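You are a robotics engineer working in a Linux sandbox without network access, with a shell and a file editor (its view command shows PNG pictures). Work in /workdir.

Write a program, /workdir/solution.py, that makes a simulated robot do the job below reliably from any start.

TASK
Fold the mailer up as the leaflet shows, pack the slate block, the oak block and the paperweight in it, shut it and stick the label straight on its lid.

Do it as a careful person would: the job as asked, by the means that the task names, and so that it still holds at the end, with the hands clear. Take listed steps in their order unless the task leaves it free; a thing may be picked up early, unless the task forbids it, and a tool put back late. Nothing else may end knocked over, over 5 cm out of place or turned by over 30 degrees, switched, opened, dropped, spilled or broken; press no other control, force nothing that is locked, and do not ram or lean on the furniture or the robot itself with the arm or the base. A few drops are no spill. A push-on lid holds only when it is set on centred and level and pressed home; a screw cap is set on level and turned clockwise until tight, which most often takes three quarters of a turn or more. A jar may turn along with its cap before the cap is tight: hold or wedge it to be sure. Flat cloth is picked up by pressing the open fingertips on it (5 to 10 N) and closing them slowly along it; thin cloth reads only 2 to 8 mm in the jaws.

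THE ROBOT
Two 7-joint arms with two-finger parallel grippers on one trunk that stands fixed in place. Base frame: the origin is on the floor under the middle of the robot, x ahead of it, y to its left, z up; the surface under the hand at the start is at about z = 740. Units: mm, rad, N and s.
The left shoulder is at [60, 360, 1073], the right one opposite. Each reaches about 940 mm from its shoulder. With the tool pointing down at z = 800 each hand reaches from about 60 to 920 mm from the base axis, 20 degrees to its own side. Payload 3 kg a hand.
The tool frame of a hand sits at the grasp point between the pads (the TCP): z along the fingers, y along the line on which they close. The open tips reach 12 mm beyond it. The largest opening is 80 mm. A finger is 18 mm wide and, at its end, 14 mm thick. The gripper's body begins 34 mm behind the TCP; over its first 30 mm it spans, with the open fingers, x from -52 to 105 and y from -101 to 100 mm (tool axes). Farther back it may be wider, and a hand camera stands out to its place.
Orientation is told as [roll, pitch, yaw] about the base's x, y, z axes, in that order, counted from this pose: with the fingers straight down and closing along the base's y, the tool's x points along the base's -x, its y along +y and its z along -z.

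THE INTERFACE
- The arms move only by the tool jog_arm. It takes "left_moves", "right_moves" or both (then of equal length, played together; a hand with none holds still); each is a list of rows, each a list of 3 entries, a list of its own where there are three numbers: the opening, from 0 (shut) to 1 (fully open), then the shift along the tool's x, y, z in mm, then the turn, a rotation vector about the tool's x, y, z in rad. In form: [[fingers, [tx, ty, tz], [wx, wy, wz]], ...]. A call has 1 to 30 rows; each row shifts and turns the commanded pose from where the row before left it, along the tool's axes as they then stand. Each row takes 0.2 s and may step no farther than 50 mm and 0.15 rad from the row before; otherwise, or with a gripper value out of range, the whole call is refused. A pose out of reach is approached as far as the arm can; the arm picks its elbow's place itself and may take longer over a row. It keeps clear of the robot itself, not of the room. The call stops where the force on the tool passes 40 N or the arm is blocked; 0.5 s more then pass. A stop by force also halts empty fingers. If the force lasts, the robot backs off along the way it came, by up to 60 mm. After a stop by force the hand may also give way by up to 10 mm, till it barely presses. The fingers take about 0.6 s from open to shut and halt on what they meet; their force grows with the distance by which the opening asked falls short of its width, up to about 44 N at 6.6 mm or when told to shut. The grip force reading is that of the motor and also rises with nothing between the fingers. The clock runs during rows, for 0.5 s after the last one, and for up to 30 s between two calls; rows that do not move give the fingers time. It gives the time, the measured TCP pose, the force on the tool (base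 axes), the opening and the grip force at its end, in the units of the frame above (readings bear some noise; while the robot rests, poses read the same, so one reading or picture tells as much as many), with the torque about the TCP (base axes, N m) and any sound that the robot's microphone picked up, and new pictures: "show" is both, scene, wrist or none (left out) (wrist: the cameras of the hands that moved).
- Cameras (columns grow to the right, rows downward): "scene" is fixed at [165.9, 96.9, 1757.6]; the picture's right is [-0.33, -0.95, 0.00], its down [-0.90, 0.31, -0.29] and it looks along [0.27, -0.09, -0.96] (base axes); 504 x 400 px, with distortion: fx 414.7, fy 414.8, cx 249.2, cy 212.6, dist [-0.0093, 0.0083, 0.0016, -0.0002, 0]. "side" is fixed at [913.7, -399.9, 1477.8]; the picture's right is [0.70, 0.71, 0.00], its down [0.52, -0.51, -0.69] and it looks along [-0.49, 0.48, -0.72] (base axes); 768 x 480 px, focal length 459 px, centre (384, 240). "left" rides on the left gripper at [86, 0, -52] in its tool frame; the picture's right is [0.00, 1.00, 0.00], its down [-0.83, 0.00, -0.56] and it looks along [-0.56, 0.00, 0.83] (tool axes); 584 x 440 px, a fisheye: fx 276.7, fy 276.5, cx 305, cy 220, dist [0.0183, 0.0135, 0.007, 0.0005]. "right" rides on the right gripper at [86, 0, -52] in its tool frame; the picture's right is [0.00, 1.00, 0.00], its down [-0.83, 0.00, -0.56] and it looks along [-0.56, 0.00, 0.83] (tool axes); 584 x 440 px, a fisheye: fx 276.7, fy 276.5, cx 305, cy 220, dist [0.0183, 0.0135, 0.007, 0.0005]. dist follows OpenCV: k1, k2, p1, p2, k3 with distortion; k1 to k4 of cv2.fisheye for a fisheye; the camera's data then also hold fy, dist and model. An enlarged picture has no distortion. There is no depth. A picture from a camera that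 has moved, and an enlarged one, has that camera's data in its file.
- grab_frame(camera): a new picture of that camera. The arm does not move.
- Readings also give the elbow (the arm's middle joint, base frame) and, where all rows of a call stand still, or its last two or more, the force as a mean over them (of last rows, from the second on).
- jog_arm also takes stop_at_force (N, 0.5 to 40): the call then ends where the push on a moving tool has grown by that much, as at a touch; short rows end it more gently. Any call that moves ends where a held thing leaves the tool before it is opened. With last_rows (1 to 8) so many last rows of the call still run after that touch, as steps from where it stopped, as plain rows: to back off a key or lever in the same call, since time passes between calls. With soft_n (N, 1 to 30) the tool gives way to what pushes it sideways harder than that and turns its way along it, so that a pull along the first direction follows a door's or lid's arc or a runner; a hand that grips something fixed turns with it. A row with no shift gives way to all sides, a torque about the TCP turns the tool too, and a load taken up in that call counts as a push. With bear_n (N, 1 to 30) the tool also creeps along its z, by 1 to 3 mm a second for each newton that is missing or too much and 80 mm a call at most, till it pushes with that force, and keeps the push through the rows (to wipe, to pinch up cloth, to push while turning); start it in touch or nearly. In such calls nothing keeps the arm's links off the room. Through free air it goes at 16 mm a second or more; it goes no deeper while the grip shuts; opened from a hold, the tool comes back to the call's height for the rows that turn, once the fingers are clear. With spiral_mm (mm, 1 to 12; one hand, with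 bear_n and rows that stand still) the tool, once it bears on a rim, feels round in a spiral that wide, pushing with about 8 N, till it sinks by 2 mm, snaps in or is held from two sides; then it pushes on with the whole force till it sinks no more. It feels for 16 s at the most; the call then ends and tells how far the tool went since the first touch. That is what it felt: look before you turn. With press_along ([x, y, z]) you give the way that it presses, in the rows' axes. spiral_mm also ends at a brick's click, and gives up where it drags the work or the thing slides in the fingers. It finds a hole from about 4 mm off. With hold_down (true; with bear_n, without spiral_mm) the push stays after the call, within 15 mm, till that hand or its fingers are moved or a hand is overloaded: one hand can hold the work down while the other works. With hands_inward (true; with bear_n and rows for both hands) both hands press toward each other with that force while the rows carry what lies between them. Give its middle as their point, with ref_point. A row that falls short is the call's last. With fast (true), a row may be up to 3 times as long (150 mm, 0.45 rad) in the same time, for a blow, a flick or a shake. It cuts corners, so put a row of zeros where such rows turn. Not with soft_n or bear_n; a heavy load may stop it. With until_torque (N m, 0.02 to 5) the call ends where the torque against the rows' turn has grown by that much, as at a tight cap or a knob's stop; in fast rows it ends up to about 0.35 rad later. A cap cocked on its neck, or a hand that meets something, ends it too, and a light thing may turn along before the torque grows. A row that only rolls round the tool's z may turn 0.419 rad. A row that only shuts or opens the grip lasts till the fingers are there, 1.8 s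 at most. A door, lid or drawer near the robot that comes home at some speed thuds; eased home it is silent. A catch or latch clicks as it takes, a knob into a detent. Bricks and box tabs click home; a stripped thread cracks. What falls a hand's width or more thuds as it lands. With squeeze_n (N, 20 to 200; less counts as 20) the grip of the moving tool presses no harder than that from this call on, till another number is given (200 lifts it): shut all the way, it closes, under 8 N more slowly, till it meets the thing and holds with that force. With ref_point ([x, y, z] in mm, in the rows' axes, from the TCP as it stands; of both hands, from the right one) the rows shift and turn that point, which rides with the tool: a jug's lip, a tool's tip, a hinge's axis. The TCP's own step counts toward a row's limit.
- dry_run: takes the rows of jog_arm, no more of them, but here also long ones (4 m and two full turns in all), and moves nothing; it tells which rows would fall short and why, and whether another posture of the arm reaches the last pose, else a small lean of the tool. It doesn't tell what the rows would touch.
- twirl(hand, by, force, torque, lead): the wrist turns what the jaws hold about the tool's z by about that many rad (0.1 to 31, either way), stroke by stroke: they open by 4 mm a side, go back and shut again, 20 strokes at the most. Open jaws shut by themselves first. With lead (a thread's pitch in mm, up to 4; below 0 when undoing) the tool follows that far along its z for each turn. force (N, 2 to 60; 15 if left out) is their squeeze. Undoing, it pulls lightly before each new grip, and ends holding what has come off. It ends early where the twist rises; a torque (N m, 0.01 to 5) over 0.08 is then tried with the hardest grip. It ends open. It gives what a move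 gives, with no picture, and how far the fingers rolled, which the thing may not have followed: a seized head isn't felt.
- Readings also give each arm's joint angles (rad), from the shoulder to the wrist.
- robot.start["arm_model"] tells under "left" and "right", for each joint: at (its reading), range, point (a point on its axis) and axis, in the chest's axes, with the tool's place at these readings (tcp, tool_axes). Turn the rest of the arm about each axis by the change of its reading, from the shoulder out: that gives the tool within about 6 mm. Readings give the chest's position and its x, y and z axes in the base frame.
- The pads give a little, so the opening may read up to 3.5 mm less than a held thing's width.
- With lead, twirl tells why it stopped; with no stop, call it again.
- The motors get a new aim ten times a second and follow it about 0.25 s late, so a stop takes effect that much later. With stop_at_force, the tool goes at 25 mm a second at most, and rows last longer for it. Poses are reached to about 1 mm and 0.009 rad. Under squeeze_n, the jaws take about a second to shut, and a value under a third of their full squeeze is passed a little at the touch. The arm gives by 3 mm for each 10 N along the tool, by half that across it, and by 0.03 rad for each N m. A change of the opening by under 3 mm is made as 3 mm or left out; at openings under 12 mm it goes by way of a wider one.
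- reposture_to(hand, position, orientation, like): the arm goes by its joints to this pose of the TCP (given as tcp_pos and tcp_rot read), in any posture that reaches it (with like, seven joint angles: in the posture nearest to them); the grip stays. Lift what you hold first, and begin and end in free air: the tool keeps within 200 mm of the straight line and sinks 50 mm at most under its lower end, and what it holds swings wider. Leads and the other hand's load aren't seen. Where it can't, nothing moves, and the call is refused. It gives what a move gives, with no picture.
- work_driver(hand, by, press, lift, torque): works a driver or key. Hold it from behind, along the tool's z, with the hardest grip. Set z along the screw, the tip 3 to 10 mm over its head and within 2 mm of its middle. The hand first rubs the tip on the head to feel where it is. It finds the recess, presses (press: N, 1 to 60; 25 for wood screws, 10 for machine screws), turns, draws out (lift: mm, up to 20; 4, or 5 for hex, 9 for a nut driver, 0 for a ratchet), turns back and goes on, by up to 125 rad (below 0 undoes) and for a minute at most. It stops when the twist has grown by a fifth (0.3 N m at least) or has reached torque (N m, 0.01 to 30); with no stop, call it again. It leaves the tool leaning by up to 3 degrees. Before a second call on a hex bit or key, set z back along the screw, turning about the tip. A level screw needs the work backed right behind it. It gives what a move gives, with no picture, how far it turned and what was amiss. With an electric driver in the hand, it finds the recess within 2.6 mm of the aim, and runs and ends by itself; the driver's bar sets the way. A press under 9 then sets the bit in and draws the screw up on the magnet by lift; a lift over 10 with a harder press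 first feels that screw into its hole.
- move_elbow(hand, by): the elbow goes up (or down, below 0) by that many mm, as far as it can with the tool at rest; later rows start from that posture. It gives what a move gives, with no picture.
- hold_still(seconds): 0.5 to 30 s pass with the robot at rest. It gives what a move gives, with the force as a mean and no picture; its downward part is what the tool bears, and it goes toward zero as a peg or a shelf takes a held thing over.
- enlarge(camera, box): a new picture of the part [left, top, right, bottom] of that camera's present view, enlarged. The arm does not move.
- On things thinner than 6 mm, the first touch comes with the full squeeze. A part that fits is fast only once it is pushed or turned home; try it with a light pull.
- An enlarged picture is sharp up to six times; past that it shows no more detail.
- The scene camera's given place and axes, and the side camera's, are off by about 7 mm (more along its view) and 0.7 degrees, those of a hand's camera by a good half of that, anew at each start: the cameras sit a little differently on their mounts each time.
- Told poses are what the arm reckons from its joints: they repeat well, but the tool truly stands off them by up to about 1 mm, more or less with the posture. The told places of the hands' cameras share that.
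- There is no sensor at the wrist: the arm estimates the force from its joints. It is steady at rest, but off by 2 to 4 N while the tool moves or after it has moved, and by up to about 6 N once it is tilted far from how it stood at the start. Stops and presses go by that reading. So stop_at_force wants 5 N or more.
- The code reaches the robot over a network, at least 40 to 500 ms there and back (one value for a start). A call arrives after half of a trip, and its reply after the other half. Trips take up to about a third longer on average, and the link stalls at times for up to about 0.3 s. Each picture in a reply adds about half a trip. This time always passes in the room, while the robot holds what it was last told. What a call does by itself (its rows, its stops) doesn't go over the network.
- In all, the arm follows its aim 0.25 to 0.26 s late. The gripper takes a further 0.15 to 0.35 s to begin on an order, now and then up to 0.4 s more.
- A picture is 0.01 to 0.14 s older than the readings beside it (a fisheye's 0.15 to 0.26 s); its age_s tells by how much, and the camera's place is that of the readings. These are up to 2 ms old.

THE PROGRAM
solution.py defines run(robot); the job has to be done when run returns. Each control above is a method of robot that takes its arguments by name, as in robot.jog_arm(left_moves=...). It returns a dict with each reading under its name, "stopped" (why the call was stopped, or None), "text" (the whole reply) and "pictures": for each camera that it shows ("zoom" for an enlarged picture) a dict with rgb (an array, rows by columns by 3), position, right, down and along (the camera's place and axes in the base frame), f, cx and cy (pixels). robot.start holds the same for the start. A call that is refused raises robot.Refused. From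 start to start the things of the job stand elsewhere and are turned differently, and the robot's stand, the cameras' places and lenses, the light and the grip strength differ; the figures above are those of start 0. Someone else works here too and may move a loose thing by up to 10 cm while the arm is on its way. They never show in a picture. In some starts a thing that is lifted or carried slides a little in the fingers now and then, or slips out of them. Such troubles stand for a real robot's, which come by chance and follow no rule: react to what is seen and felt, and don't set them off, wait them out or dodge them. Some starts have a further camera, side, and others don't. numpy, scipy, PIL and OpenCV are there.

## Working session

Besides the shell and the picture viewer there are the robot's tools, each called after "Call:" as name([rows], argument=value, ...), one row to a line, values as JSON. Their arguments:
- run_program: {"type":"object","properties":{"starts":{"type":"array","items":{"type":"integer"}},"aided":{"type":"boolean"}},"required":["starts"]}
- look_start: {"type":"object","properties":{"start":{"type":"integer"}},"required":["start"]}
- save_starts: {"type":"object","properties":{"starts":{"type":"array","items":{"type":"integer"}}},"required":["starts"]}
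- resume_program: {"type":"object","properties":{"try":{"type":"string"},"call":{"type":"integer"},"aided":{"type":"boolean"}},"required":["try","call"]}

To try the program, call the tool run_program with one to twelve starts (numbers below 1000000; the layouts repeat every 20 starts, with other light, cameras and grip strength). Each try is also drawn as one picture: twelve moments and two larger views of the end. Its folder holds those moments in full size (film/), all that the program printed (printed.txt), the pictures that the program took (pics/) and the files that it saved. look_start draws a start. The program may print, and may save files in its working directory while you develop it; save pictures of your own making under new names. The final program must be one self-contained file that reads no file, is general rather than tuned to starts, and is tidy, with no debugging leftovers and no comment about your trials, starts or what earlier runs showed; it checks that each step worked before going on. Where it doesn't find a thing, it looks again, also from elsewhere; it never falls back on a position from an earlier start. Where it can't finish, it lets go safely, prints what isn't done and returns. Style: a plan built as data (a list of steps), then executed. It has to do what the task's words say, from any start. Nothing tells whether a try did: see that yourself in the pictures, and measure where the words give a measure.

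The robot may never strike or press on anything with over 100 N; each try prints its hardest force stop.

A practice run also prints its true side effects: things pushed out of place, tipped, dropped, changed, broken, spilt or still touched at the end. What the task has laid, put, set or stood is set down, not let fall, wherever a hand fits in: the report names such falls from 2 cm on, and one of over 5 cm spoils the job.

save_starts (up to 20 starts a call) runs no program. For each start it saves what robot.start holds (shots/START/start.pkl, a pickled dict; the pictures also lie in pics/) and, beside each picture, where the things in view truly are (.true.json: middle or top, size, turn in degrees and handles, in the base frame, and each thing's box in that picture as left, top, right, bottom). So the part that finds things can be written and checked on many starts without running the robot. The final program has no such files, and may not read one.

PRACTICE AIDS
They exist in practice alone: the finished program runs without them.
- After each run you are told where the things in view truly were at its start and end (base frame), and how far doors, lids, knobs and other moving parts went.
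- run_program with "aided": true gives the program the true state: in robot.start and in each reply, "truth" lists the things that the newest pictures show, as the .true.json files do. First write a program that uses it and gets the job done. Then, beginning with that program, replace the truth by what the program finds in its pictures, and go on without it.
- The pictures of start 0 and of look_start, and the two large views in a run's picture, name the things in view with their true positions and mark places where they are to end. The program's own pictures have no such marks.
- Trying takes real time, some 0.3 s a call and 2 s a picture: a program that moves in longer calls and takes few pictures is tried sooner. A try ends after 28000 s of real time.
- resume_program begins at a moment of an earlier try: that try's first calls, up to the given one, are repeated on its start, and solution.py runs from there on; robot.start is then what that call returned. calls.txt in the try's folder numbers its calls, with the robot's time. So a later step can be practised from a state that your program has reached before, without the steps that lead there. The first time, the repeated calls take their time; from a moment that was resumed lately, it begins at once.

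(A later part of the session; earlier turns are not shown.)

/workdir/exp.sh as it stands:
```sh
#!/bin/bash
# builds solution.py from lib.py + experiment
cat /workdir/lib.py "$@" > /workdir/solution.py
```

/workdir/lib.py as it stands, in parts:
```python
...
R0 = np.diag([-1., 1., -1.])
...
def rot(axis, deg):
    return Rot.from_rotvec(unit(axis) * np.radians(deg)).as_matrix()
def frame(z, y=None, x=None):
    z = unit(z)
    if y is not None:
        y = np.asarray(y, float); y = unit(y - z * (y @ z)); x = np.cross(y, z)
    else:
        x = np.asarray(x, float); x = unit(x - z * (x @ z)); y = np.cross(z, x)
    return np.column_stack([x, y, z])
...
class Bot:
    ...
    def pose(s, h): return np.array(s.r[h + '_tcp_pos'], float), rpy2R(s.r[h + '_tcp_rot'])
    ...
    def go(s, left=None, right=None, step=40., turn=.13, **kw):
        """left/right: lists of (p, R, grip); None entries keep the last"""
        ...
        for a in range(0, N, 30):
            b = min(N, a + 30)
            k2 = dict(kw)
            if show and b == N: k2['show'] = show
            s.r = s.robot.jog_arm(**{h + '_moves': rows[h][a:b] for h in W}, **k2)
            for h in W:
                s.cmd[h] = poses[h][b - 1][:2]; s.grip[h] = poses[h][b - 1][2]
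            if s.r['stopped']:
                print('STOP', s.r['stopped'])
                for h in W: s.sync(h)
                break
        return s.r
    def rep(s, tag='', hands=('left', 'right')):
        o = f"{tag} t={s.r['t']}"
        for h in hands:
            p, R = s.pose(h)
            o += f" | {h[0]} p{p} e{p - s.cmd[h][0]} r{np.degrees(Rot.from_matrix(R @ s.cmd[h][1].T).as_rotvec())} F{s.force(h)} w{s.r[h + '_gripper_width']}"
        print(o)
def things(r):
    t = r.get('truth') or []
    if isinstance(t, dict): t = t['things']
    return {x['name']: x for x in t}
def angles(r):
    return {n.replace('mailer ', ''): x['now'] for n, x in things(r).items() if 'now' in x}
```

```bash
cd /workdir; ls runs/003_start18/pics/*.png; cat > tmp/m.py <<'E'
import sys,cv2,numpy as np,glob
# usage: m.py cols scale files...
cols=int(sys.argv[1]); sc=float(sys.argv[2]); fs=sys.argv[3:]
I=[cv2.imread(f) for f in fs]
h=max(i.shape[0] for i in I); w=max(i.shape[1] for i in I)
O=[]
for f,i in zip(fs,I):
    o=np.zeros((h,w,3),np.uint8); o[:i.shape[0],:i.shape[1]]=i
    o=cv2.resize(o,None,fx=sc,fy=sc,interpolation=cv2.INTER_AREA if sc<1 else cv2.INTER_CUBIC)
    cv2.putText(o,f.split('/')[-1][:-4],(3,14),0,0.45,(0,255,255),1); O.append(o)
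while len(O)%cols: O.append(O[0]*0)
cv2.imwrite('/workdir/tmp/a.png',np.vstack([np.hstack(O[i:i+cols]) for i in range(0,len(O),cols)]))
E
cd runs/003_start18/pics; python3 /workdir/tmp/m.py 3 1 002_zoom.png 008_zoom.png 009_left.png 010_zoom.png 011_left.png 012_zoom.png
```

```text
runs/003_start18/pics/000_left.png
runs/003_start18/pics/000_right.png
runs/003_start18/pics/000_scene.png
runs/003_start18/pics/000_side.png
runs/003_start18/pics/001_left.png
runs/003_start18/pics/001_right.png
runs/003_start18/pics/002_zoom.png
runs/003_start18/pics/003_zoom.png
runs/003_start18/pics/004_zoom.png
runs/003_start18/pics/005_zoom.png
runs/003_start18/pics/006_zoom.png
runs/003_start18/pics/007_left.png
runs/003_start18/pics/009_zoom.png
runs/003_start18/pics/010_left.png
runs/003_start18/pics/011_zoom.png
runs/003_start18/pics/012_left.png
runs/003_start18/pics/012_right.png
runs/003_start18/pics/014_zoom.png[ WARN:0@0.055] global loadsave.cpp:275 findDecoder imread_('008_zoom.png'): can't open/read file: check file path/integrity
[ WARN:0@0.056] global loadsave.cpp:275 findDecoder imread_('009_left.png'): can't open/read file: check file path/integrity
[ WARN:0@0.056] global loadsave.cpp:275 findDecoder imread_('010_zoom.png'): can't open/read file: check file path/integrity
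[ WARN:0@0.056] global loadsave.cpp:275 findDecoder imread_('011_left.png'): can't open/read file: check file path/integrity
[ WARN:0@0.056] global loadsave.cpp:275 findDecoder imread_('012_zoom.png'): can't open/read file: check file path/integrity
Traceback (most recent call last):
  File "/workdir/tmp/m.py", line 5, in <module>
    h=max(i.shape[0] for i in I); w=max(i.shape[1] for i in I)
  File "/workdir/tmp/m.py", line 5, in <genexpr>
    h=max(i.shape[0] for i in I); w=max(i.shape[1] for i in I)
          ^^^^^^^
AttributeError: 'NoneType' object has no attribute 'shape'
```

View /workdir/tmp/a.png

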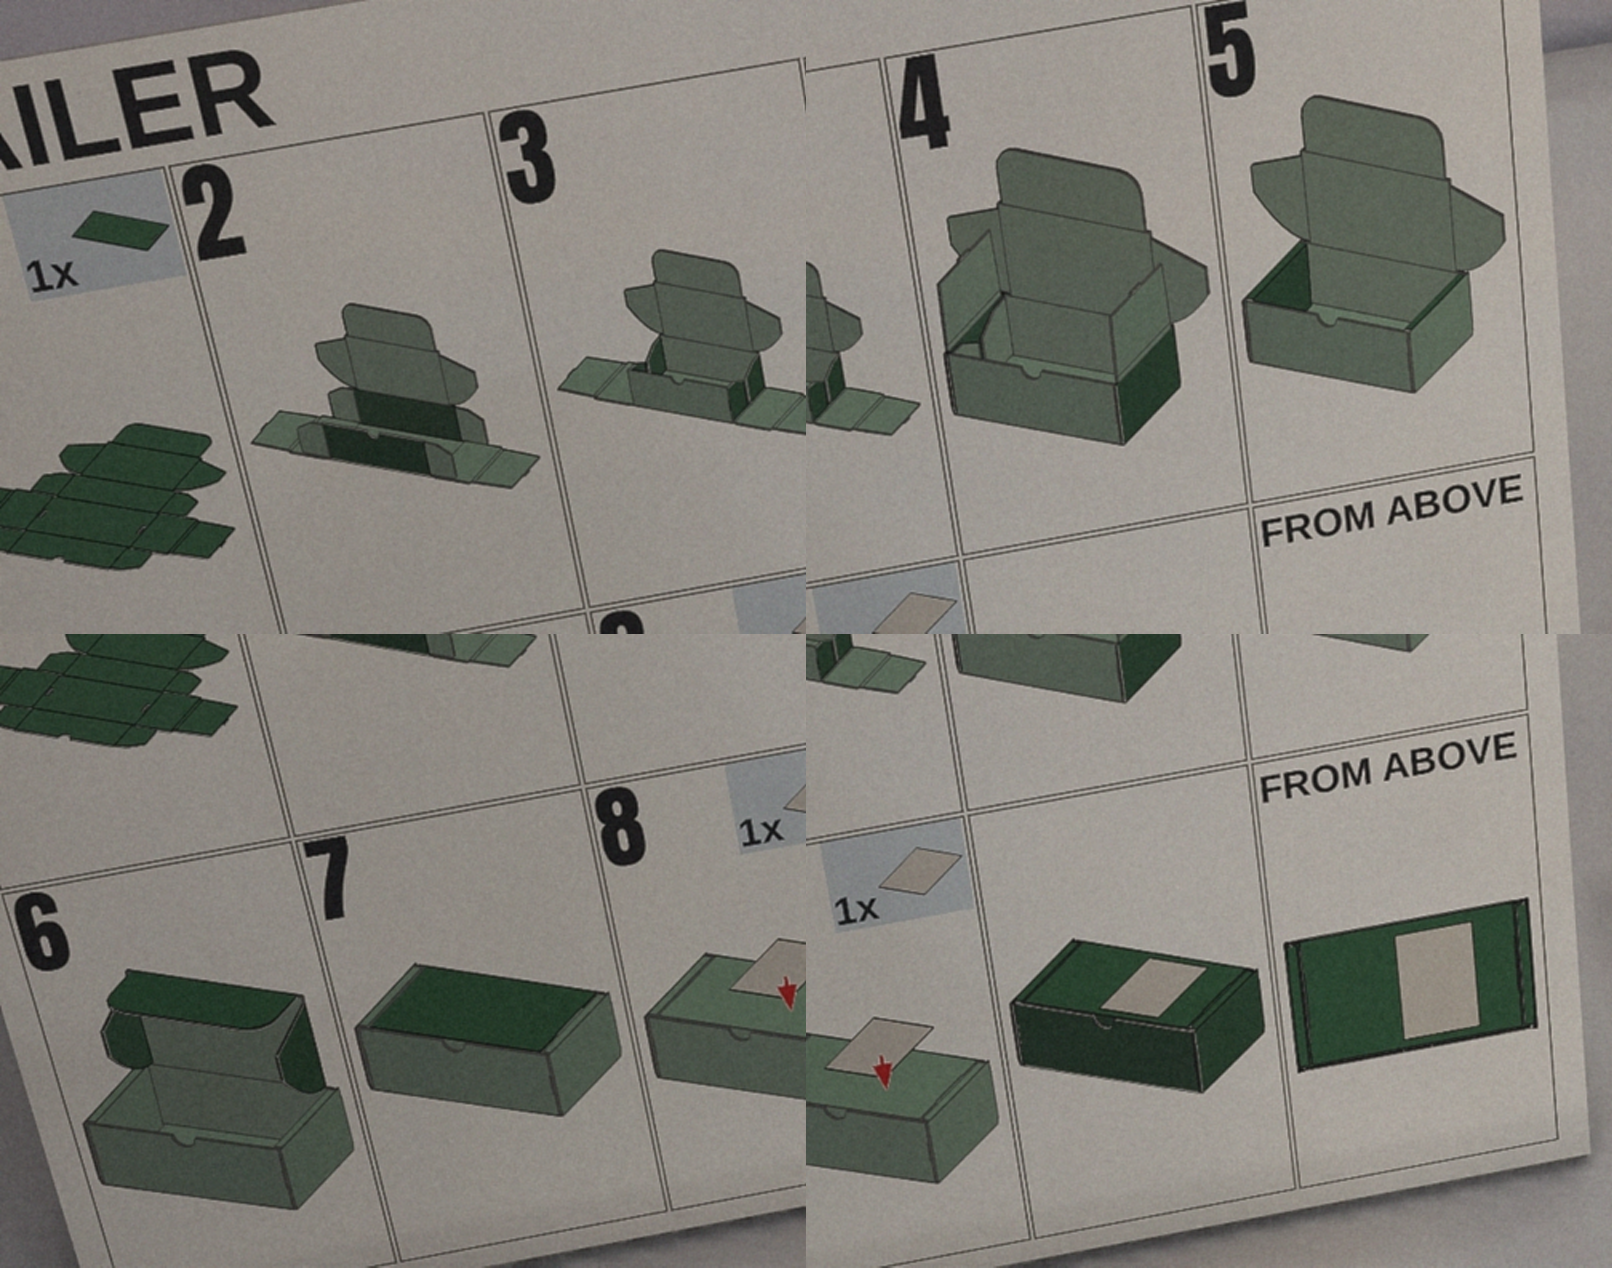

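```bash
cd /workdir/runs/003_start18/pics; python3 /workdir/tmp/m.py 3 1 002_zoom.png 009_zoom.png 010_left.png 011_zoom.png 012_left.png 014_zoom.png
```

```text
(no output)
```

View /workdir/tmp/a.png

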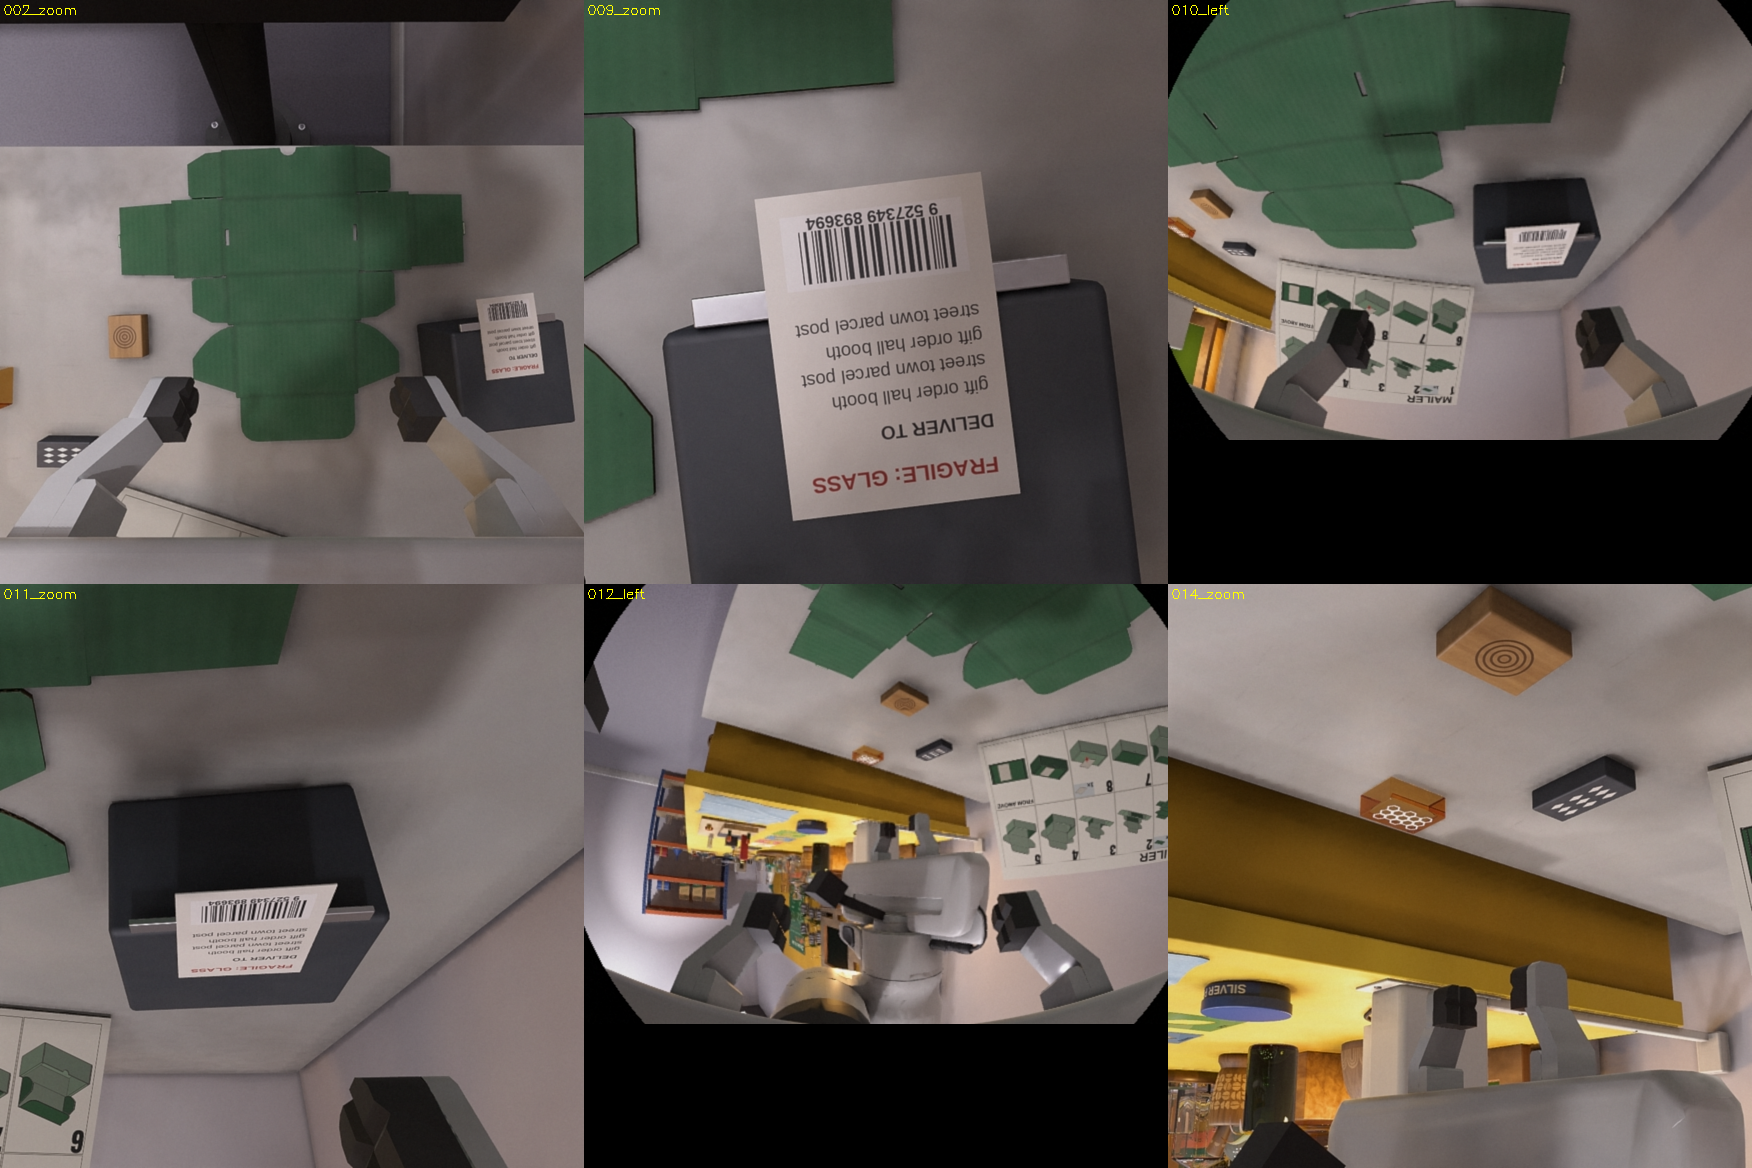

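```bash
cd /workdir; cat > tmp/rect.py <<'E'
import cv2,numpy as np,json
def proj(c,P):
    d=P-np.array(c['position']); x=d@np.array(c['right']); y=d@np.array(c['down']); z=d@np.array(c['along'])
    return c['cx']+c['f']*x/z, c['cy']+c.get('fy',c['f'])*y/z
a=np.radians(-88); R=np.array([[np.cos(a),-np.sin(a),0],[np.sin(a),np.cos(a),0],[0,0,1]]); c0=np.array([523,149,743.])
S=3
X,Y=np.meshgrid(np.arange(-250,250,1/S),np.arange(300,-140,-1/S))
P=np.stack([X,Y,0*X],-1)@R.T+c0
out=np.zeros(X.shape+(3,),np.uint8)
for i in (2,3,4,5,6):
    im=cv2.imread(f'runs/003_start18/pics/00{i}_zoom.png'); c=json.load(open(f'runs/003_start18/pics/00{i}_zoom.json'))
    u,v=proj(c,P); w=cv2.remap(im,u.astype('f4'),v.astype('f4'),cv2.INTER_CUBIC)
    m=(u>1)&(v>1)&(u<im.shape[1]-2)&(v<im.shape[0]-2); out[m]=w[m]
np.save('tmp/rect.npy',out)
o=np.clip(out*1.4,0,255).astype('u1')
for x in range(-240,250,20):
    for y in range(-120,300,20):
        cv2.circle(o,((x+250)*S,(300-y)*S),1,(0,0,255),-1)
    cv2.putText(o,str(x),((x+250)*S-12,12),0,0.4,(0,255,255))
for y in range(-120,300,20): cv2.putText(o,str(y),(0,(300-y)*S+4),0,0.4,(0,255,255))
cv2.imwrite('tmp/a.png',o)
g=out.astype(int); m=((g[...,1]-g[...,2])>12).astype('u1')
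cs,_=cv2.findContours(m,cv2.RETR_EXTERNAL,cv2.CHAIN_APPROX_NONE); c=max(cs,key=len)
p=cv2.approxPolyDP(c,3,True)[:,0]; print([(round(x/S-250,1),round(300-y/S,1)) for x,y in p.tolist()])
E
python3 tmp/rect.py
```

```text
[(233.0, 48.7), (225.7, 50.0), (164.0, 51.7), (159.0, 56.3), (90.7, 55.3), (90.0, 57.7), (92.7, 58.7), (131.7, 58.3), (137.3, 63.0), (136.7, 104.3), (112.7, 118.3), (91.7, 119.7), (88.3, 122.7), (82.7, 123.0), (82.0, 125.0), (96.0, 128.7), (107.7, 134.7), (119.0, 143.7), (129.7, 155.0), (139.3, 168.3), (139.3, 195.7), (81.7, 216.7), (80.7, 223.0), (76.7, 223.7), (75.7, 226.3), (75.7, 263.0), (74.0, 270.0), (69.7, 277.3), (62.0, 282.7), (53.0, 284.3), (8.3, 284.0), (7.0, 282.7), (5.7, 284.0), (-60.7, 283.3), (-71.0, 279.0), (-78.3, 270.3), (-80.0, 261.7), (-79.7, 223.3), (-84.7, 221.0), (-85.0, 215.0), (-142.7, 193.3), (-142.3, 167.0), (-134.0, 155.3), (-112.3, 134.7), (-95.0, 126.3), (-84.7, 124.3), (-85.3, 122.0), (-91.7, 121.3), (-94.3, 118.3), (-116.0, 116.3), (-139.3, 102.0), (-138.7, 60.7), (-134.7, 57.3), (-93.7, 57.7), (-92.3, 55.0), (-95.3, 53.7), (-101.3, 55.0), (-161.7, 53.7), (-164.7, 47.7), (-167.3, 49.0), (-166.7, 46.0), (-168.3, 48.7), (-169.0, 46.0), (-172.0, 49.0), (-190.0, 48.3), (-192.7, 46.3), (-193.0, 47.7), (-198.7, 48.3), (-234.7, 45.7), (-233.7, 28.3), (-235.7, -8.0), (-234.3, -14.7), (-234.3, -44.0), (-164.3, -46.3), (-162.0, -48.3), (-161.7, -51.0), (-101.3, -51.7), (-96.3, -49.7), (-92.7, -50.0), (-91.3, -52.0), (-94.0, -54.0), (-133.3, -54.0), (-138.3, -58.0), (-138.0, -99.0), (-111.7, -113.7), (-92.7, -114.7), (-88.7, -117.3), (-11.7, -116.3), (-10.0, -111.3), (-5.7, -107.0), (-1.0, -105.7), (6.3, -107.7), (10.3, -112.3), (11.3, -116.0), (13.3, -116.7), (89.3, -116.0), (92.0, -113.7), (112.0, -112.7), (137.7, -97.7), (137.7, -57.0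), (132.3, -52.0), (91.7, -52.7), (90.3, -50.3), (93.3, -48.7), (106.3, -51.0), (160.7, -49.7), (162.7, -45.3), (232.7, -42.0), (233.3, -6.7), (235.0, -4.7), (235.0, 12.0), (233.0, 16.7)]
```

View /workdir/tmp/a.png

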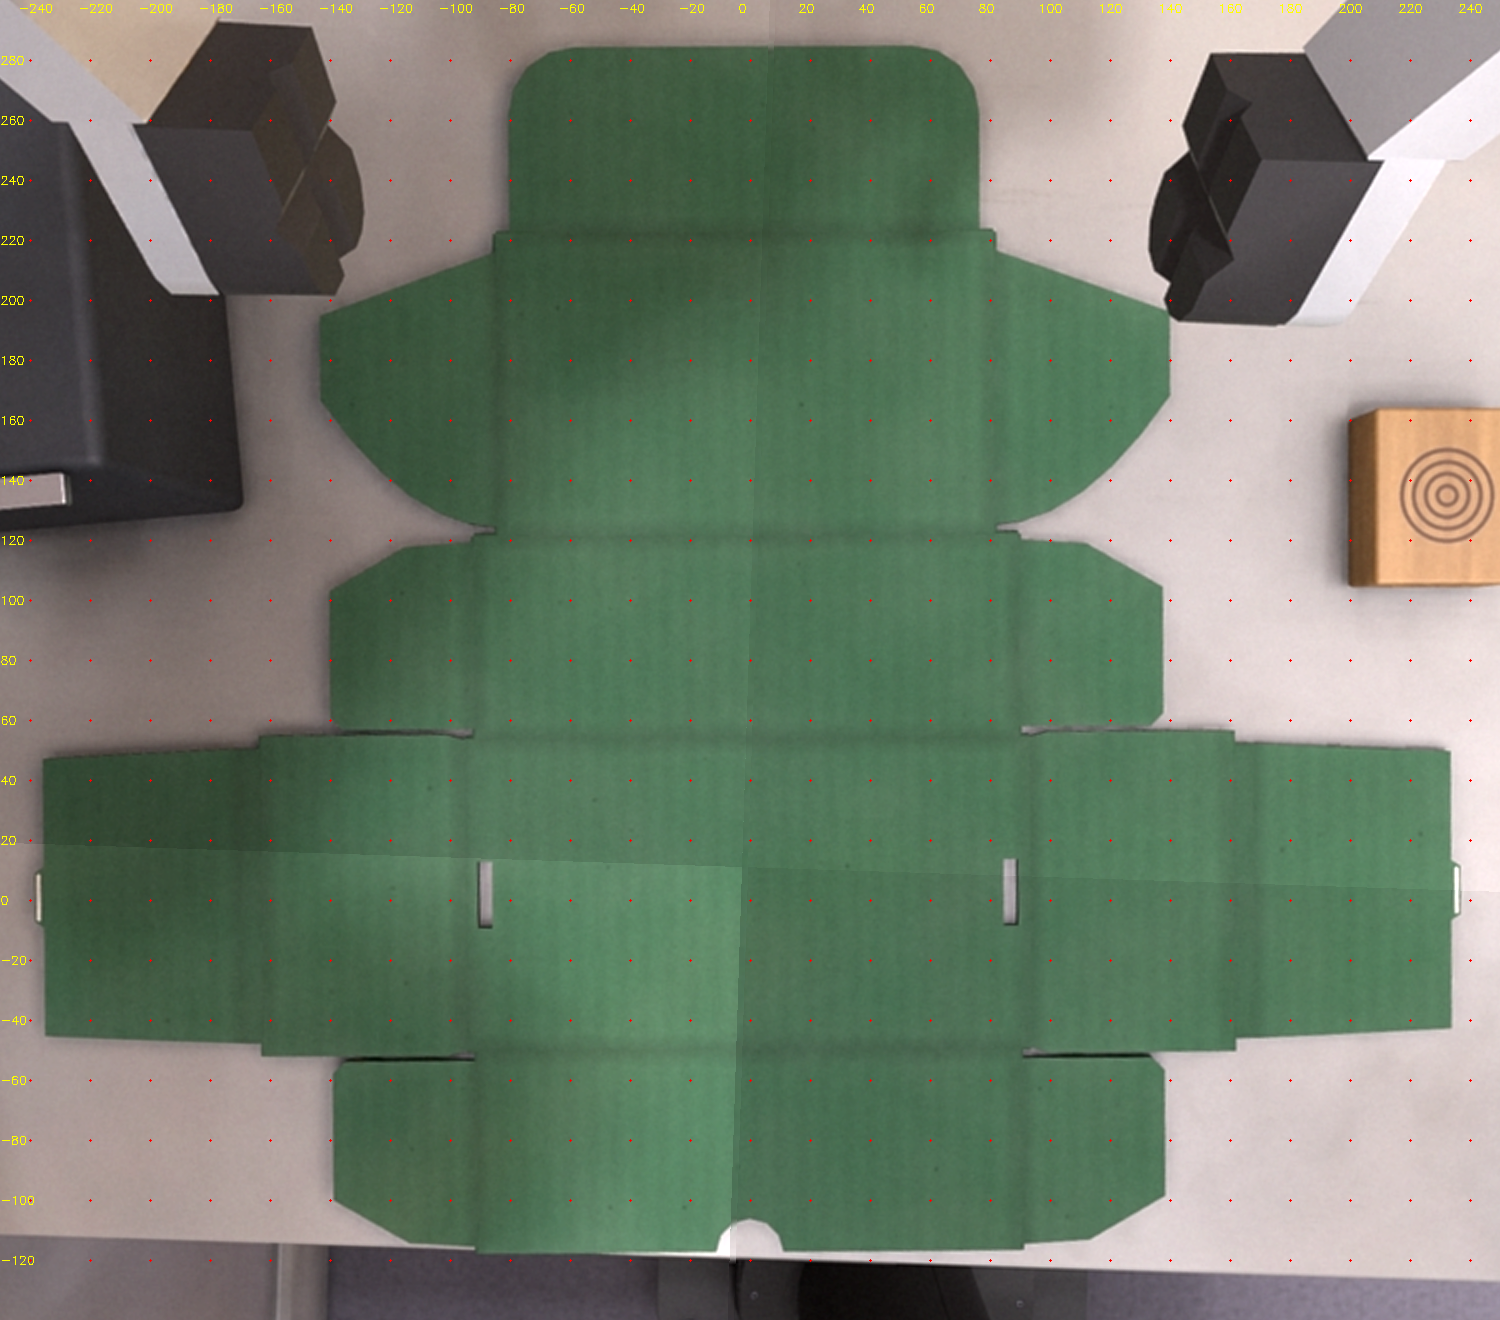

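```bash
cd /workdir
cat > tmp/e2.py <<'E'
def run(robot):
    b = Bot(robot); T = things(robot.start)
    m = T['mailer']; c = np.array(m['centre']); c[2] = 740; Rm = rot([0,0,1], m['yaw'])
    W = lambda *p: c + Rm @ np.array(p, float)
    # left holds the floor, leaning to the mailer's -x side; y axis of the tool along the mailer's y
    RL = Rm @ frame([np.sin(.5), 0, -np.cos(.5)], x=[-1, 0, 0])
    RR = Rm @ frame([0, 0, -1], x=[1, 0, 0])
    b.go(left=(W(-40, 0, 120), RL, 0.), right=(W(250, 0, 120), RR, 0.)); b.rep('above')
    b.go(left=(W(-40, 0, 25), RL, 0.), right=(W(250, 0, 22), RR, 0.)); b.rep('near')
    b.go(left=(W(-40, 0, 5), RL, 0.), stop_at_force=6, step=3); b.rep('left touch'); print(b.r['text'])
    b.go(right=(W(250, 0, 5), RR, 0.), stop_at_force=5, step=2); b.rep('right touch')
    p, _ = b.pose('right'); z = p[2] - 740
    pl, _ = b.pose('left')
    b.go(left=(pl + [0, 0, -4], RL, 0.), right=(W(250, 0, z + 1.), RR, 0.), show='both'); b.rep('left press')
    b.go(right=(W(238, 0, z + 1.), RR, 0.), stop_at_force=5, step=2); b.rep('right edge'); print(angles(b.r))
    p, _ = b.pose('right'); q = Rm.T @ (p - c); print(q)
    r0 = 142 - 1.5
    for a in (3, 6, 10, 15, 20, 30):
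        a_ = np.radians(a)
        b.go(right=(W(q[0] - 142 + r0 * np.cos(a_), q[1], q[2] + r0 * np.sin(a_)), RR, 0.), step=3, show='scene' if a in (10, 30) else 'none'); b.rep(f'a{a}', ['right']); print(angles(b.r))
E
./exp.sh tmp/e2.py
```

```text
(no output)
```

Call:
run_program(starts=[8], aided=true)

```text
start 8: the program ran to its end; ended at 22 s after 12 calls; force stops 0; side effects: gift mailer is still touched; picture: runs/004_start8/film.png
truly, at the start (base frame, mm): mailer middle [555.0, 78.0, 741.0], turned -90.0 degrees; slate block middle [777.0, -94.0, 748.0], turned -9.0 degrees; mailer inside top [559.0, 78.0, 743.0], turned -90.0 degrees; oak block middle [777.0, -162.0, 748.0], turned 4.0 degrees; paperweight middle [607.0, -241.0, 749.0], turned -11.0 degrees; label middle [692.0, 383.0, 815.0], turned -107.0 degrees; mailer left front ear middle [473.0, 191.0, 741.0], turned to -0.0 degrees (shut 90.0, open 0.0); mailer left outer wall middle [556.0, 205.0, 741.0], turned to -0.0 degrees (shut 90.0, open 0.0); mailer left wall top middle [556.0, 242.0, 741.0], turned to -0.0 degrees (shut 90.0, open 0.0); mailer left inner wall middle [557.0, 278.0, 741.0], turned to -0.0 degrees (shut 90.0, open 0.0); mailer front wall middle [471.0, 78.0, 741.0], turned to 0.0 degrees (shut 90.0, open 0.0); mailer left back ear middle [640.0, 190.0, 741.0], turned to 0.0 degrees (shut 90.0, open 0.0); mailer back wall middle [640.0, 77.0, 741.0], turned to -0.0 degrees (shut 90.0, open 0.0); mailer right inner wall middle [554.0, -122.0, 741.0], turned to -0.0 degrees (shut 90.0, open 0.0); mailer right wall top middle [554.0, -86.0, 741.0], turned to -0.0 degrees (shut 90.0, open 0.0); mailer right outer wall middle [554.0, -49.0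, 741.0], turned to -0.0 degrees (shut 90.0, open 0.0)
truly, at the end (base frame, mm): mailer middle [556.0, 78.0, 741.0], turned -90.0 degrees; slate block middle [777.0, -94.0, 748.0], turned -9.0 degrees; mailer inside top [560.0, 78.0, 743.0], turned -90.0 degrees; oak block middle [777.0, -162.0, 748.0], turned 4.0 degrees; paperweight middle [607.0, -241.0, 749.0], turned -11.0 degrees; label middle [692.0, 383.0, 815.0], turned -107.0 degrees; mailer right inner wall middle [555.0, -122.0, 742.0], turned to -0.0 degrees (shut 90.0, open 0.0); mailer left outer wall middle [557.0, 205.0, 742.0], turned to 0.0 degrees (shut 90.0, open 0.0); mailer front wall middle [471.0, 79.0, 742.0], turned to 0.0 degrees (shut 90.0, open 0.0); mailer back wall middle [641.0, 78.0, 741.0], turned to -0.0 degrees (shut 90.0, open 0.0); mailer right wall top middle [555.0, -86.0, 742.0], turned to -0.0 degrees (shut 90.0, open 0.0); mailer left front ear middle [474.0, 192.0, 742.0], turned to 0.0 degrees (shut 90.0, open 0.0); mailer left back ear middle [641.0, 190.0, 742.0], turned to 0.0 degrees (shut 90.0, open 0.0); mailer left wall top middle [557.0, 242.0, 742.0], turned to -0.0 degrees (shut 90.0, open 0.0); mailer right outer wall middle [555.0, -49.0, 742.0], turned to 0.0 degrees (shut 90.0, open 0.0); mailer left inner wall middle [558.0, 278.0, 742.0], turned to -0.0 degrees (shut 90.0, open 0.0)
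truly, parts that move: mailer left front ear turns from 90 (shut) to 0 (open) degrees: -0 at the start, -0 to -0 on the way, 0 at the end; mailer left outer wall turns from 90 (shut) to 0 (open) degrees: -0 at the start, -0 to -0 on the way, 0 at the end; mailer left wall top turns from 90 (shut) to 0 (open) degrees: -0 at the start, -0 to -0 on the way, -0 at the end; mailer left inner wall turns from 90 (shut) to 0 (open) degrees: -0 at the start, -0 to -0 on the way, -0 at the end; mailer front wall turns from 90 (shut) to 0 (open) degrees: 0 at the start, 0 to 0 on the way, 0 at the end; mailer left back ear turns from 90 (shut) to 0 (open) degrees: 0 at the start, 0 to 0 on the way, 0 at the end; mailer back wall turns from 90 (shut) to 0 (open) degrees: -0 at the start, -0 to -0 on the way, -0 at the end; mailer right inner wall turns from 90 (shut) to 0 (open) degrees: -0 at the start, -0 to -0 on the way, -0 at the end
he tool changed by as much as was asked; the commanded pose now lies on the row's line, as far along as the tool got
right edge t=11.6 | l p[555.2 118.  757.9] e[0.  0.2 4. ] r[-0.1 -0.1  0.1] F[-3.3  0.9  1.5] w0.0 | r p[ 554.8 -165.4  752.4] e[0. 0. 0.] r[0. 0. 0.] F[ 1.3  0.1 -0.3] w0.0
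{'right inner wall': -0.0, 'right wall top': -0.0, 'left outer wall': 0.0, 'front wall': 0.0, 'back wall': -0.0, 'left front ear': 0.0, 'left back ear': 0.0, 'right outer wall': 0.0, 'left wall top': -0.0, 'right back ear': 0.0}
[243.4  -0.2  12.4]
a3 t=12.9 | r p[ 555.  -163.9  760.2] e[ 0.2 -0.2  0.4] r[ 0.   0.2 -0.1] F[ 1.5  0.6 -0.8] w0.0
{'right inner wall': -0.0, 'right wall top': -0.0, 'left outer wall': 0.0, 'front wall': 0.0, 'back wall': -0.0, 'left front ear': 0.0, 'left back ear': 0.0, 'right outer wall': 0.0, 'left wall top': -0.0, 'right back ear': 0.0}
a6 t=14.2 | r p[ 555.2 -163.   766.9] e[ 0.4  0.1 -0.2] r[ 0.   0.1 -0.2] F[ 0.8  0.7 -0.4] w0.0
{'right inner wall': -0.0, 'right wall top': -0.0, 'left outer wall': 0.0, 'front wall': 0.0, 'back wall': 0.0, 'left front ear': 0.0, 'left back ear': 0.0, 'right outer wall': 0.0, 'left wall top': -0.0, 'right back ear': 0.0}
a10 t=15.7 | r p[ 554.3 -162.   776.8] e[-0.5 -0.2  0. ] r[ 0.   0.2 -0.1] F[ 0.  -0.4 -1.2] w0.0
{'right inner wall': -0.0, 'right wall top': -0.0, 'left outer wall': 0.0, 'front wall': 0.0, 'back wall': -0.0, 'left front ear': 0.0, 'left back ear': 0.0, 'right outer wall': 0.0, 'left wall top': -0.0, 'right back ear': 0.0}
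a15 t=17.5 | r p[ 554.5 -159.2  788.8] e[-0.3 -0.1  0. ] r[ 0.   0.1 -0.1] F[ 0.7 -0.7 -0.7] w0.0
{'right inner wall': -0.0, 'right wall top': -0.0, 'left outer wall': 0.0, 'front wall': 0.0, 'back wall': 0.0, 'left front ear': 0.0, 'left back ear': 0.0, 'right outer wall': 0.0, 'left wall top': -0.0, 'right back ear': 0.0}
a20 t=19.2 | r p[ 554.5 -155.2  800.1] e[-0.3  0.2 -0.4] r[ 0.   0.1 -0.1] F[ 1.4  0.1 -0.7] w0.0
{'right inner wall': -0.0, 'left outer wall': 0.0, 'right wall top': -0.0, 'front wall': 0.0, 'back wall': -0.0, 'left front ear': 0.0, 'left back ear': 0.0, 'right outer wall': 0.0, 'left wall top': -0.0, 'right back ear': 0.0}
a30 t=21.7 | r p[ 554.2 -145.1  823. ] e[-0.6 -0.   0.4] r[ 0.   0.1 -0.1] F[ 1.7 -2.4  0. ] w0.0
{'right inner wall': -0.0, 'left outer wall': 0.0, 'front wall': 0.0, 'back wall': -0.0, 'right wall top': -0.0, 'left front ear': 0.0, 'left back ear': 0.0, 'left wall top': -0.0, 'right outer wall': 0.0, 'left inner wall': -0.0}
```

```bash
cd /workdir; head -34 runs/004_start8/printed.txt | cut -c1-330; ls runs/004_start8/pics/*.png runs/004_start8/film; cd runs/004_start8/pics; python3 /workdir/tmp/m.py 3 1 001_left.png 001_right.png 002_scene.png
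```

```text
above t=3.3 | l p[554.6 117.7 860.8] e[-0.4 -0.3  0.8] r[-0.2 -0.2 -0.2] F[-3.2  1.  -0.5] w0.0 | r p[ 554.4 -172.1  859.7] e[-0.6 -0.1 -0.3] r[ 0.   0.1 -0.2] F[1.9 0.2 1. ] w0.0
near t=4.6 | l p[554.4 117.4 765.1] e[-0.6 -0.6  0.1] r[-0.2 -0.1 -0.1] F[-2.8  1.1 -0.4] w0.0 | r p[ 554.9 -171.6  761.7] e[-0.1  0.4 -0.3] r[ 0.   0.2 -0.1] F[2.2 0.1 0.5] w0.0
STOP stopped in row 4 (left hand): the force on the tool changed by as much as was asked; the commanded pose now lies on the row's line, as far along as the tool got
left touch t=6.2 | l p[555.2 117.9 757.9] e[0. 0. 0.] r[0. 0. 0.] F[-2.4  0.3  1. ] w0.0 | r p[ 554.8 -171.8  761.6] e[-0.2  0.2 -0.4] r[ 0.   0.1 -0.1] F[2.3 0.5 0.2] w0.0
t: 6.2
left_tcp_pos: [555.2, 117.9, 757.9]
left_tcp_rot: [0.002, -0.503, -1.571]
left_wrist_force: [-2.4, 0.3, 1.0]
left_ft_torque: [-0.23, -0.4, 0.21]
left_gripper_width: 0.0
left_grasp_force: 26.3
left_joint angles: [0.138, 0.611, 0.288, 2.175, 1.033, 0.354, -2.185]
left_elbow: [300.1, 303.0, 1285.9]
right_tcp_pos: [554.8, -171.8, 761.6]
right_tcp_rot: [0.002, 0.0, 1.569]
right_wrist_force: [2.3, 0.5, 0.2]
right_ft_torque: [-0.02, 0.21, 0.13]
right_gripper_width: 0.0
right_grasp_force: 24.1
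right_joint angles: [0.243, 0.543, 0.101, 2.251, -0.15, 0.356, -1.098]
right_elbow: [285.0, -296.1, 1301.0]
left joints allow a turn about the tool's z of: [2.967, -4.363]
chest position: [-0.0, -0.1, 1073.1]
chest axes: [[1.0, 0.0, 0.0], [0.0, 1.0, 0.0], [0.0, 0.0, 1.0]]
stopped in row 4 (left hand): the force on the tool changed by as much as was asked; the commanded pose now lies on the row's line, as far along as the tool got
STOP stopped in row 8 (right hand): the force on the tool changed by as much as was asked; the commanded pose now lies on the row's line, as far along as the tool got
right touch t=8.5 | l p[555.2 117.8 757.9] e[ 0.  -0.1  0. ] r[0. 0. 0.] F[-2.5  0.2  1.3] w0.0 | r p[ 555.  -171.7  751.6] e[0. 0. 0.] r[0. 0. 0.] F[ 0.1 -0.1  3.5] w0.0
left press t=9.4 | l p[555.2 117.8 757.7] e[0.  0.  3.8] r[-0.2 -0.2 -0. ] F[-5.4  0.4 10.4] w0.0 | r p[ 554.3 -172.4  752.8] e[-0.7 -0.4  0.2] r[ 0.   0.1 -0.1] F[ 1.5  0.3 -0.3] w0.0
STOP stopped in row 6 (right hand): the force on the tool changed by as much as was asked; the commanded pose now lies on the row's line, as far along as the tool got
right edge t=11.6 | l p[555.2 118.  757.9] e[0.  0.2 4. ] r[-0.1 -0.1  0.1] F[-3.3  0.9  1.5] w0.0 | r p[ 554.8 -165.4  752.4] e[0. 0. 0.] r[0. 0. 0.] F[ 1.3  0.1 -0.3] w0.0
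{'right inner wall': -0.0, 'right wall top': -0.0, 'left outer wall': 0.0, 'front wall': 0.0, 'back wall': -0.0, 'left front ear': 0.0, 'left back ear': 0.0, 'right outer wall': 0.0, 'left wall top': -0.0, 'right back ear': 0.0}
[243.4  -0.2  12.4]
a3 t=12.9 | r p[ 555.  -163.9  760.2] e[ 0.2 -0.2  0.4] r[ 0.   0.2 -0.1] F[ 1.5  0.6 -0.8] w0.0
{'right inner wall': -0.0, 'right wall top': -0.0, 'left outer wall': 0.0, 'front wall': 0.0, 'back wall': -0.0, 'left front ear': 0.0, 'left back ear': 0.0, 'right outer wall': 0.0, 'left wall top': -0.0, 'right back ear': 0.0}
runs/004_start8/pics/000_left.png
runs/004_start8/pics/000_right.png
runs/004_start8/pics/000_scene.png
runs/004_start8/pics/000_side.png
runs/004_start8/pics/006_left.png
runs/004_start8/pics/006_right.png
runs/004_start8/pics/006_scene.png
runs/004_start8/pics/010_scene.png
runs/004_start8/pics/013_scene.png

runs/004_start8/film:
00_0s.png
01_0s.png
02_6s.png
03_6s.png
04_9s.png
05_9s.png
06_16s.png
07_16s.png
08_22s.png
09_22s.png
10_22s.png
11_22s.png[ WARN:0@0.052] global loadsave.cpp:275 findDecoder imread_('001_left.png'): can't open/read file: check file path/integrity
[ WARN:0@0.054] global loadsave.cpp:275 findDecoder imread_('001_right.png'): can't open/read file: check file path/integrity
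[ WARN:0@0.054] global loadsave.cpp:275 findDecoder imread_('002_scene.png'): can't open/read file: check file path/integrity
Traceback (most recent call last):
  File "/workdir/tmp/m.py", line 5, in <module>
    h=max(i.shape[0] for i in I); w=max(i.shape[1] for i in I)
  File "/workdir/tmp/m.py", line 5, in <genexpr>
    h=max(i.shape[0] for i in I); w=max(i.shape[1] for i in I)
          ^^^^^^^
AttributeError: 'NoneType' object has no attribute 'shape'
```

```bash
cd /workdir; python3 - <<'E'
s=open('lib.py').read()
s=s.replace("print('STOP', s.r['stopped'])","print('STOP', s.r['stopped'][:70])")
s+='''
SHORT = {'left':'l','right':'r','front':'F','back':'B','wall':'','ear':'e','outer':'O','inner':'I','top':'T','lid':'L','wing':'w','tuck':'K','flap':''}
def ang(r, only=None):
    o = {''.join(SHORT[w] for w in n.split()): v for n, v in angles(r).items()}
    return ' '.join(f'{k}={v:.0f}' for k, v in sorted(o.items()) if (abs(v) > .5 if only is None else k in only))
'''
open('lib.py','w').write(s)
E
cat > tmp/e3.py <<'E'
def run(robot):
    b = Bot(robot); T = things(robot.start)
    m = T['mailer']; c = np.array(m['centre']); c[2] = 740; Rm = rot([0,0,1], m['yaw'])
    W = lambda *p: c + Rm @ np.array(p, float)
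    RL = Rm @ frame([np.sin(.5), 0, -np.cos(.5)], x=[-1, 0, 0])
    b.go(left=(W(-40, 0, 120), RL, 0.), right=(W(250, 0, 120), R0, 0.))
    b.go(left=(W(-40, 0, 20), RL, 0.))
    b.go(left=[(None,)] * 5, bear_n=20, hold_down=True); b.rep('hold'); print(b.r['text'][-300:])
    def trial(name, RR, g, off, y=25):
        print('----', name)
        b.go(right=[(W(245 + off, y, 60), RR, g), (W(245 + off, y, 20), RR, g)])
        b.go(right=(W(245 + off, y, 5), RR, g), stop_at_force=5, step=2)
        z = b.pose('right')[0][2] - 740
        b.go(right=(W(245 + off, y, z + .6), RR, g))
        b.go(right=(W(222 + off, y, z + .6), RR, g), stop_at_force=5, step=2)
        q = Rm.T @ (b.pose('right')[0] - c); print('edge', q, z)
        b.go(right=(W(q[0] - 1.5, y, z + .6), RR, g), show='scene'); b.rep('pre')
        r0 = 139 - 1.5
        for a in (2, 5, 10, 20):
            a_ = np.radians(a)
            b.go(right=(W(q[0] - 139 + r0 * np.cos(a_), y, z + .6 + r0 * np.sin(a_)), RR, g), step=2); b.rep(f'a{a}', ['right']); print(ang(b.r))
        b.go(right=(W(270 + off, y, 60), RR, g), show='scene'); print('released', ang(b.r))
    trial('side', Rm @ frame([0, 0, -1], x=[1, 0, 0]), 0., 9)
    trial('pad', R0, 1., -40)
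E
./exp.sh tmp/e3.py
```

```text
(no output)
```

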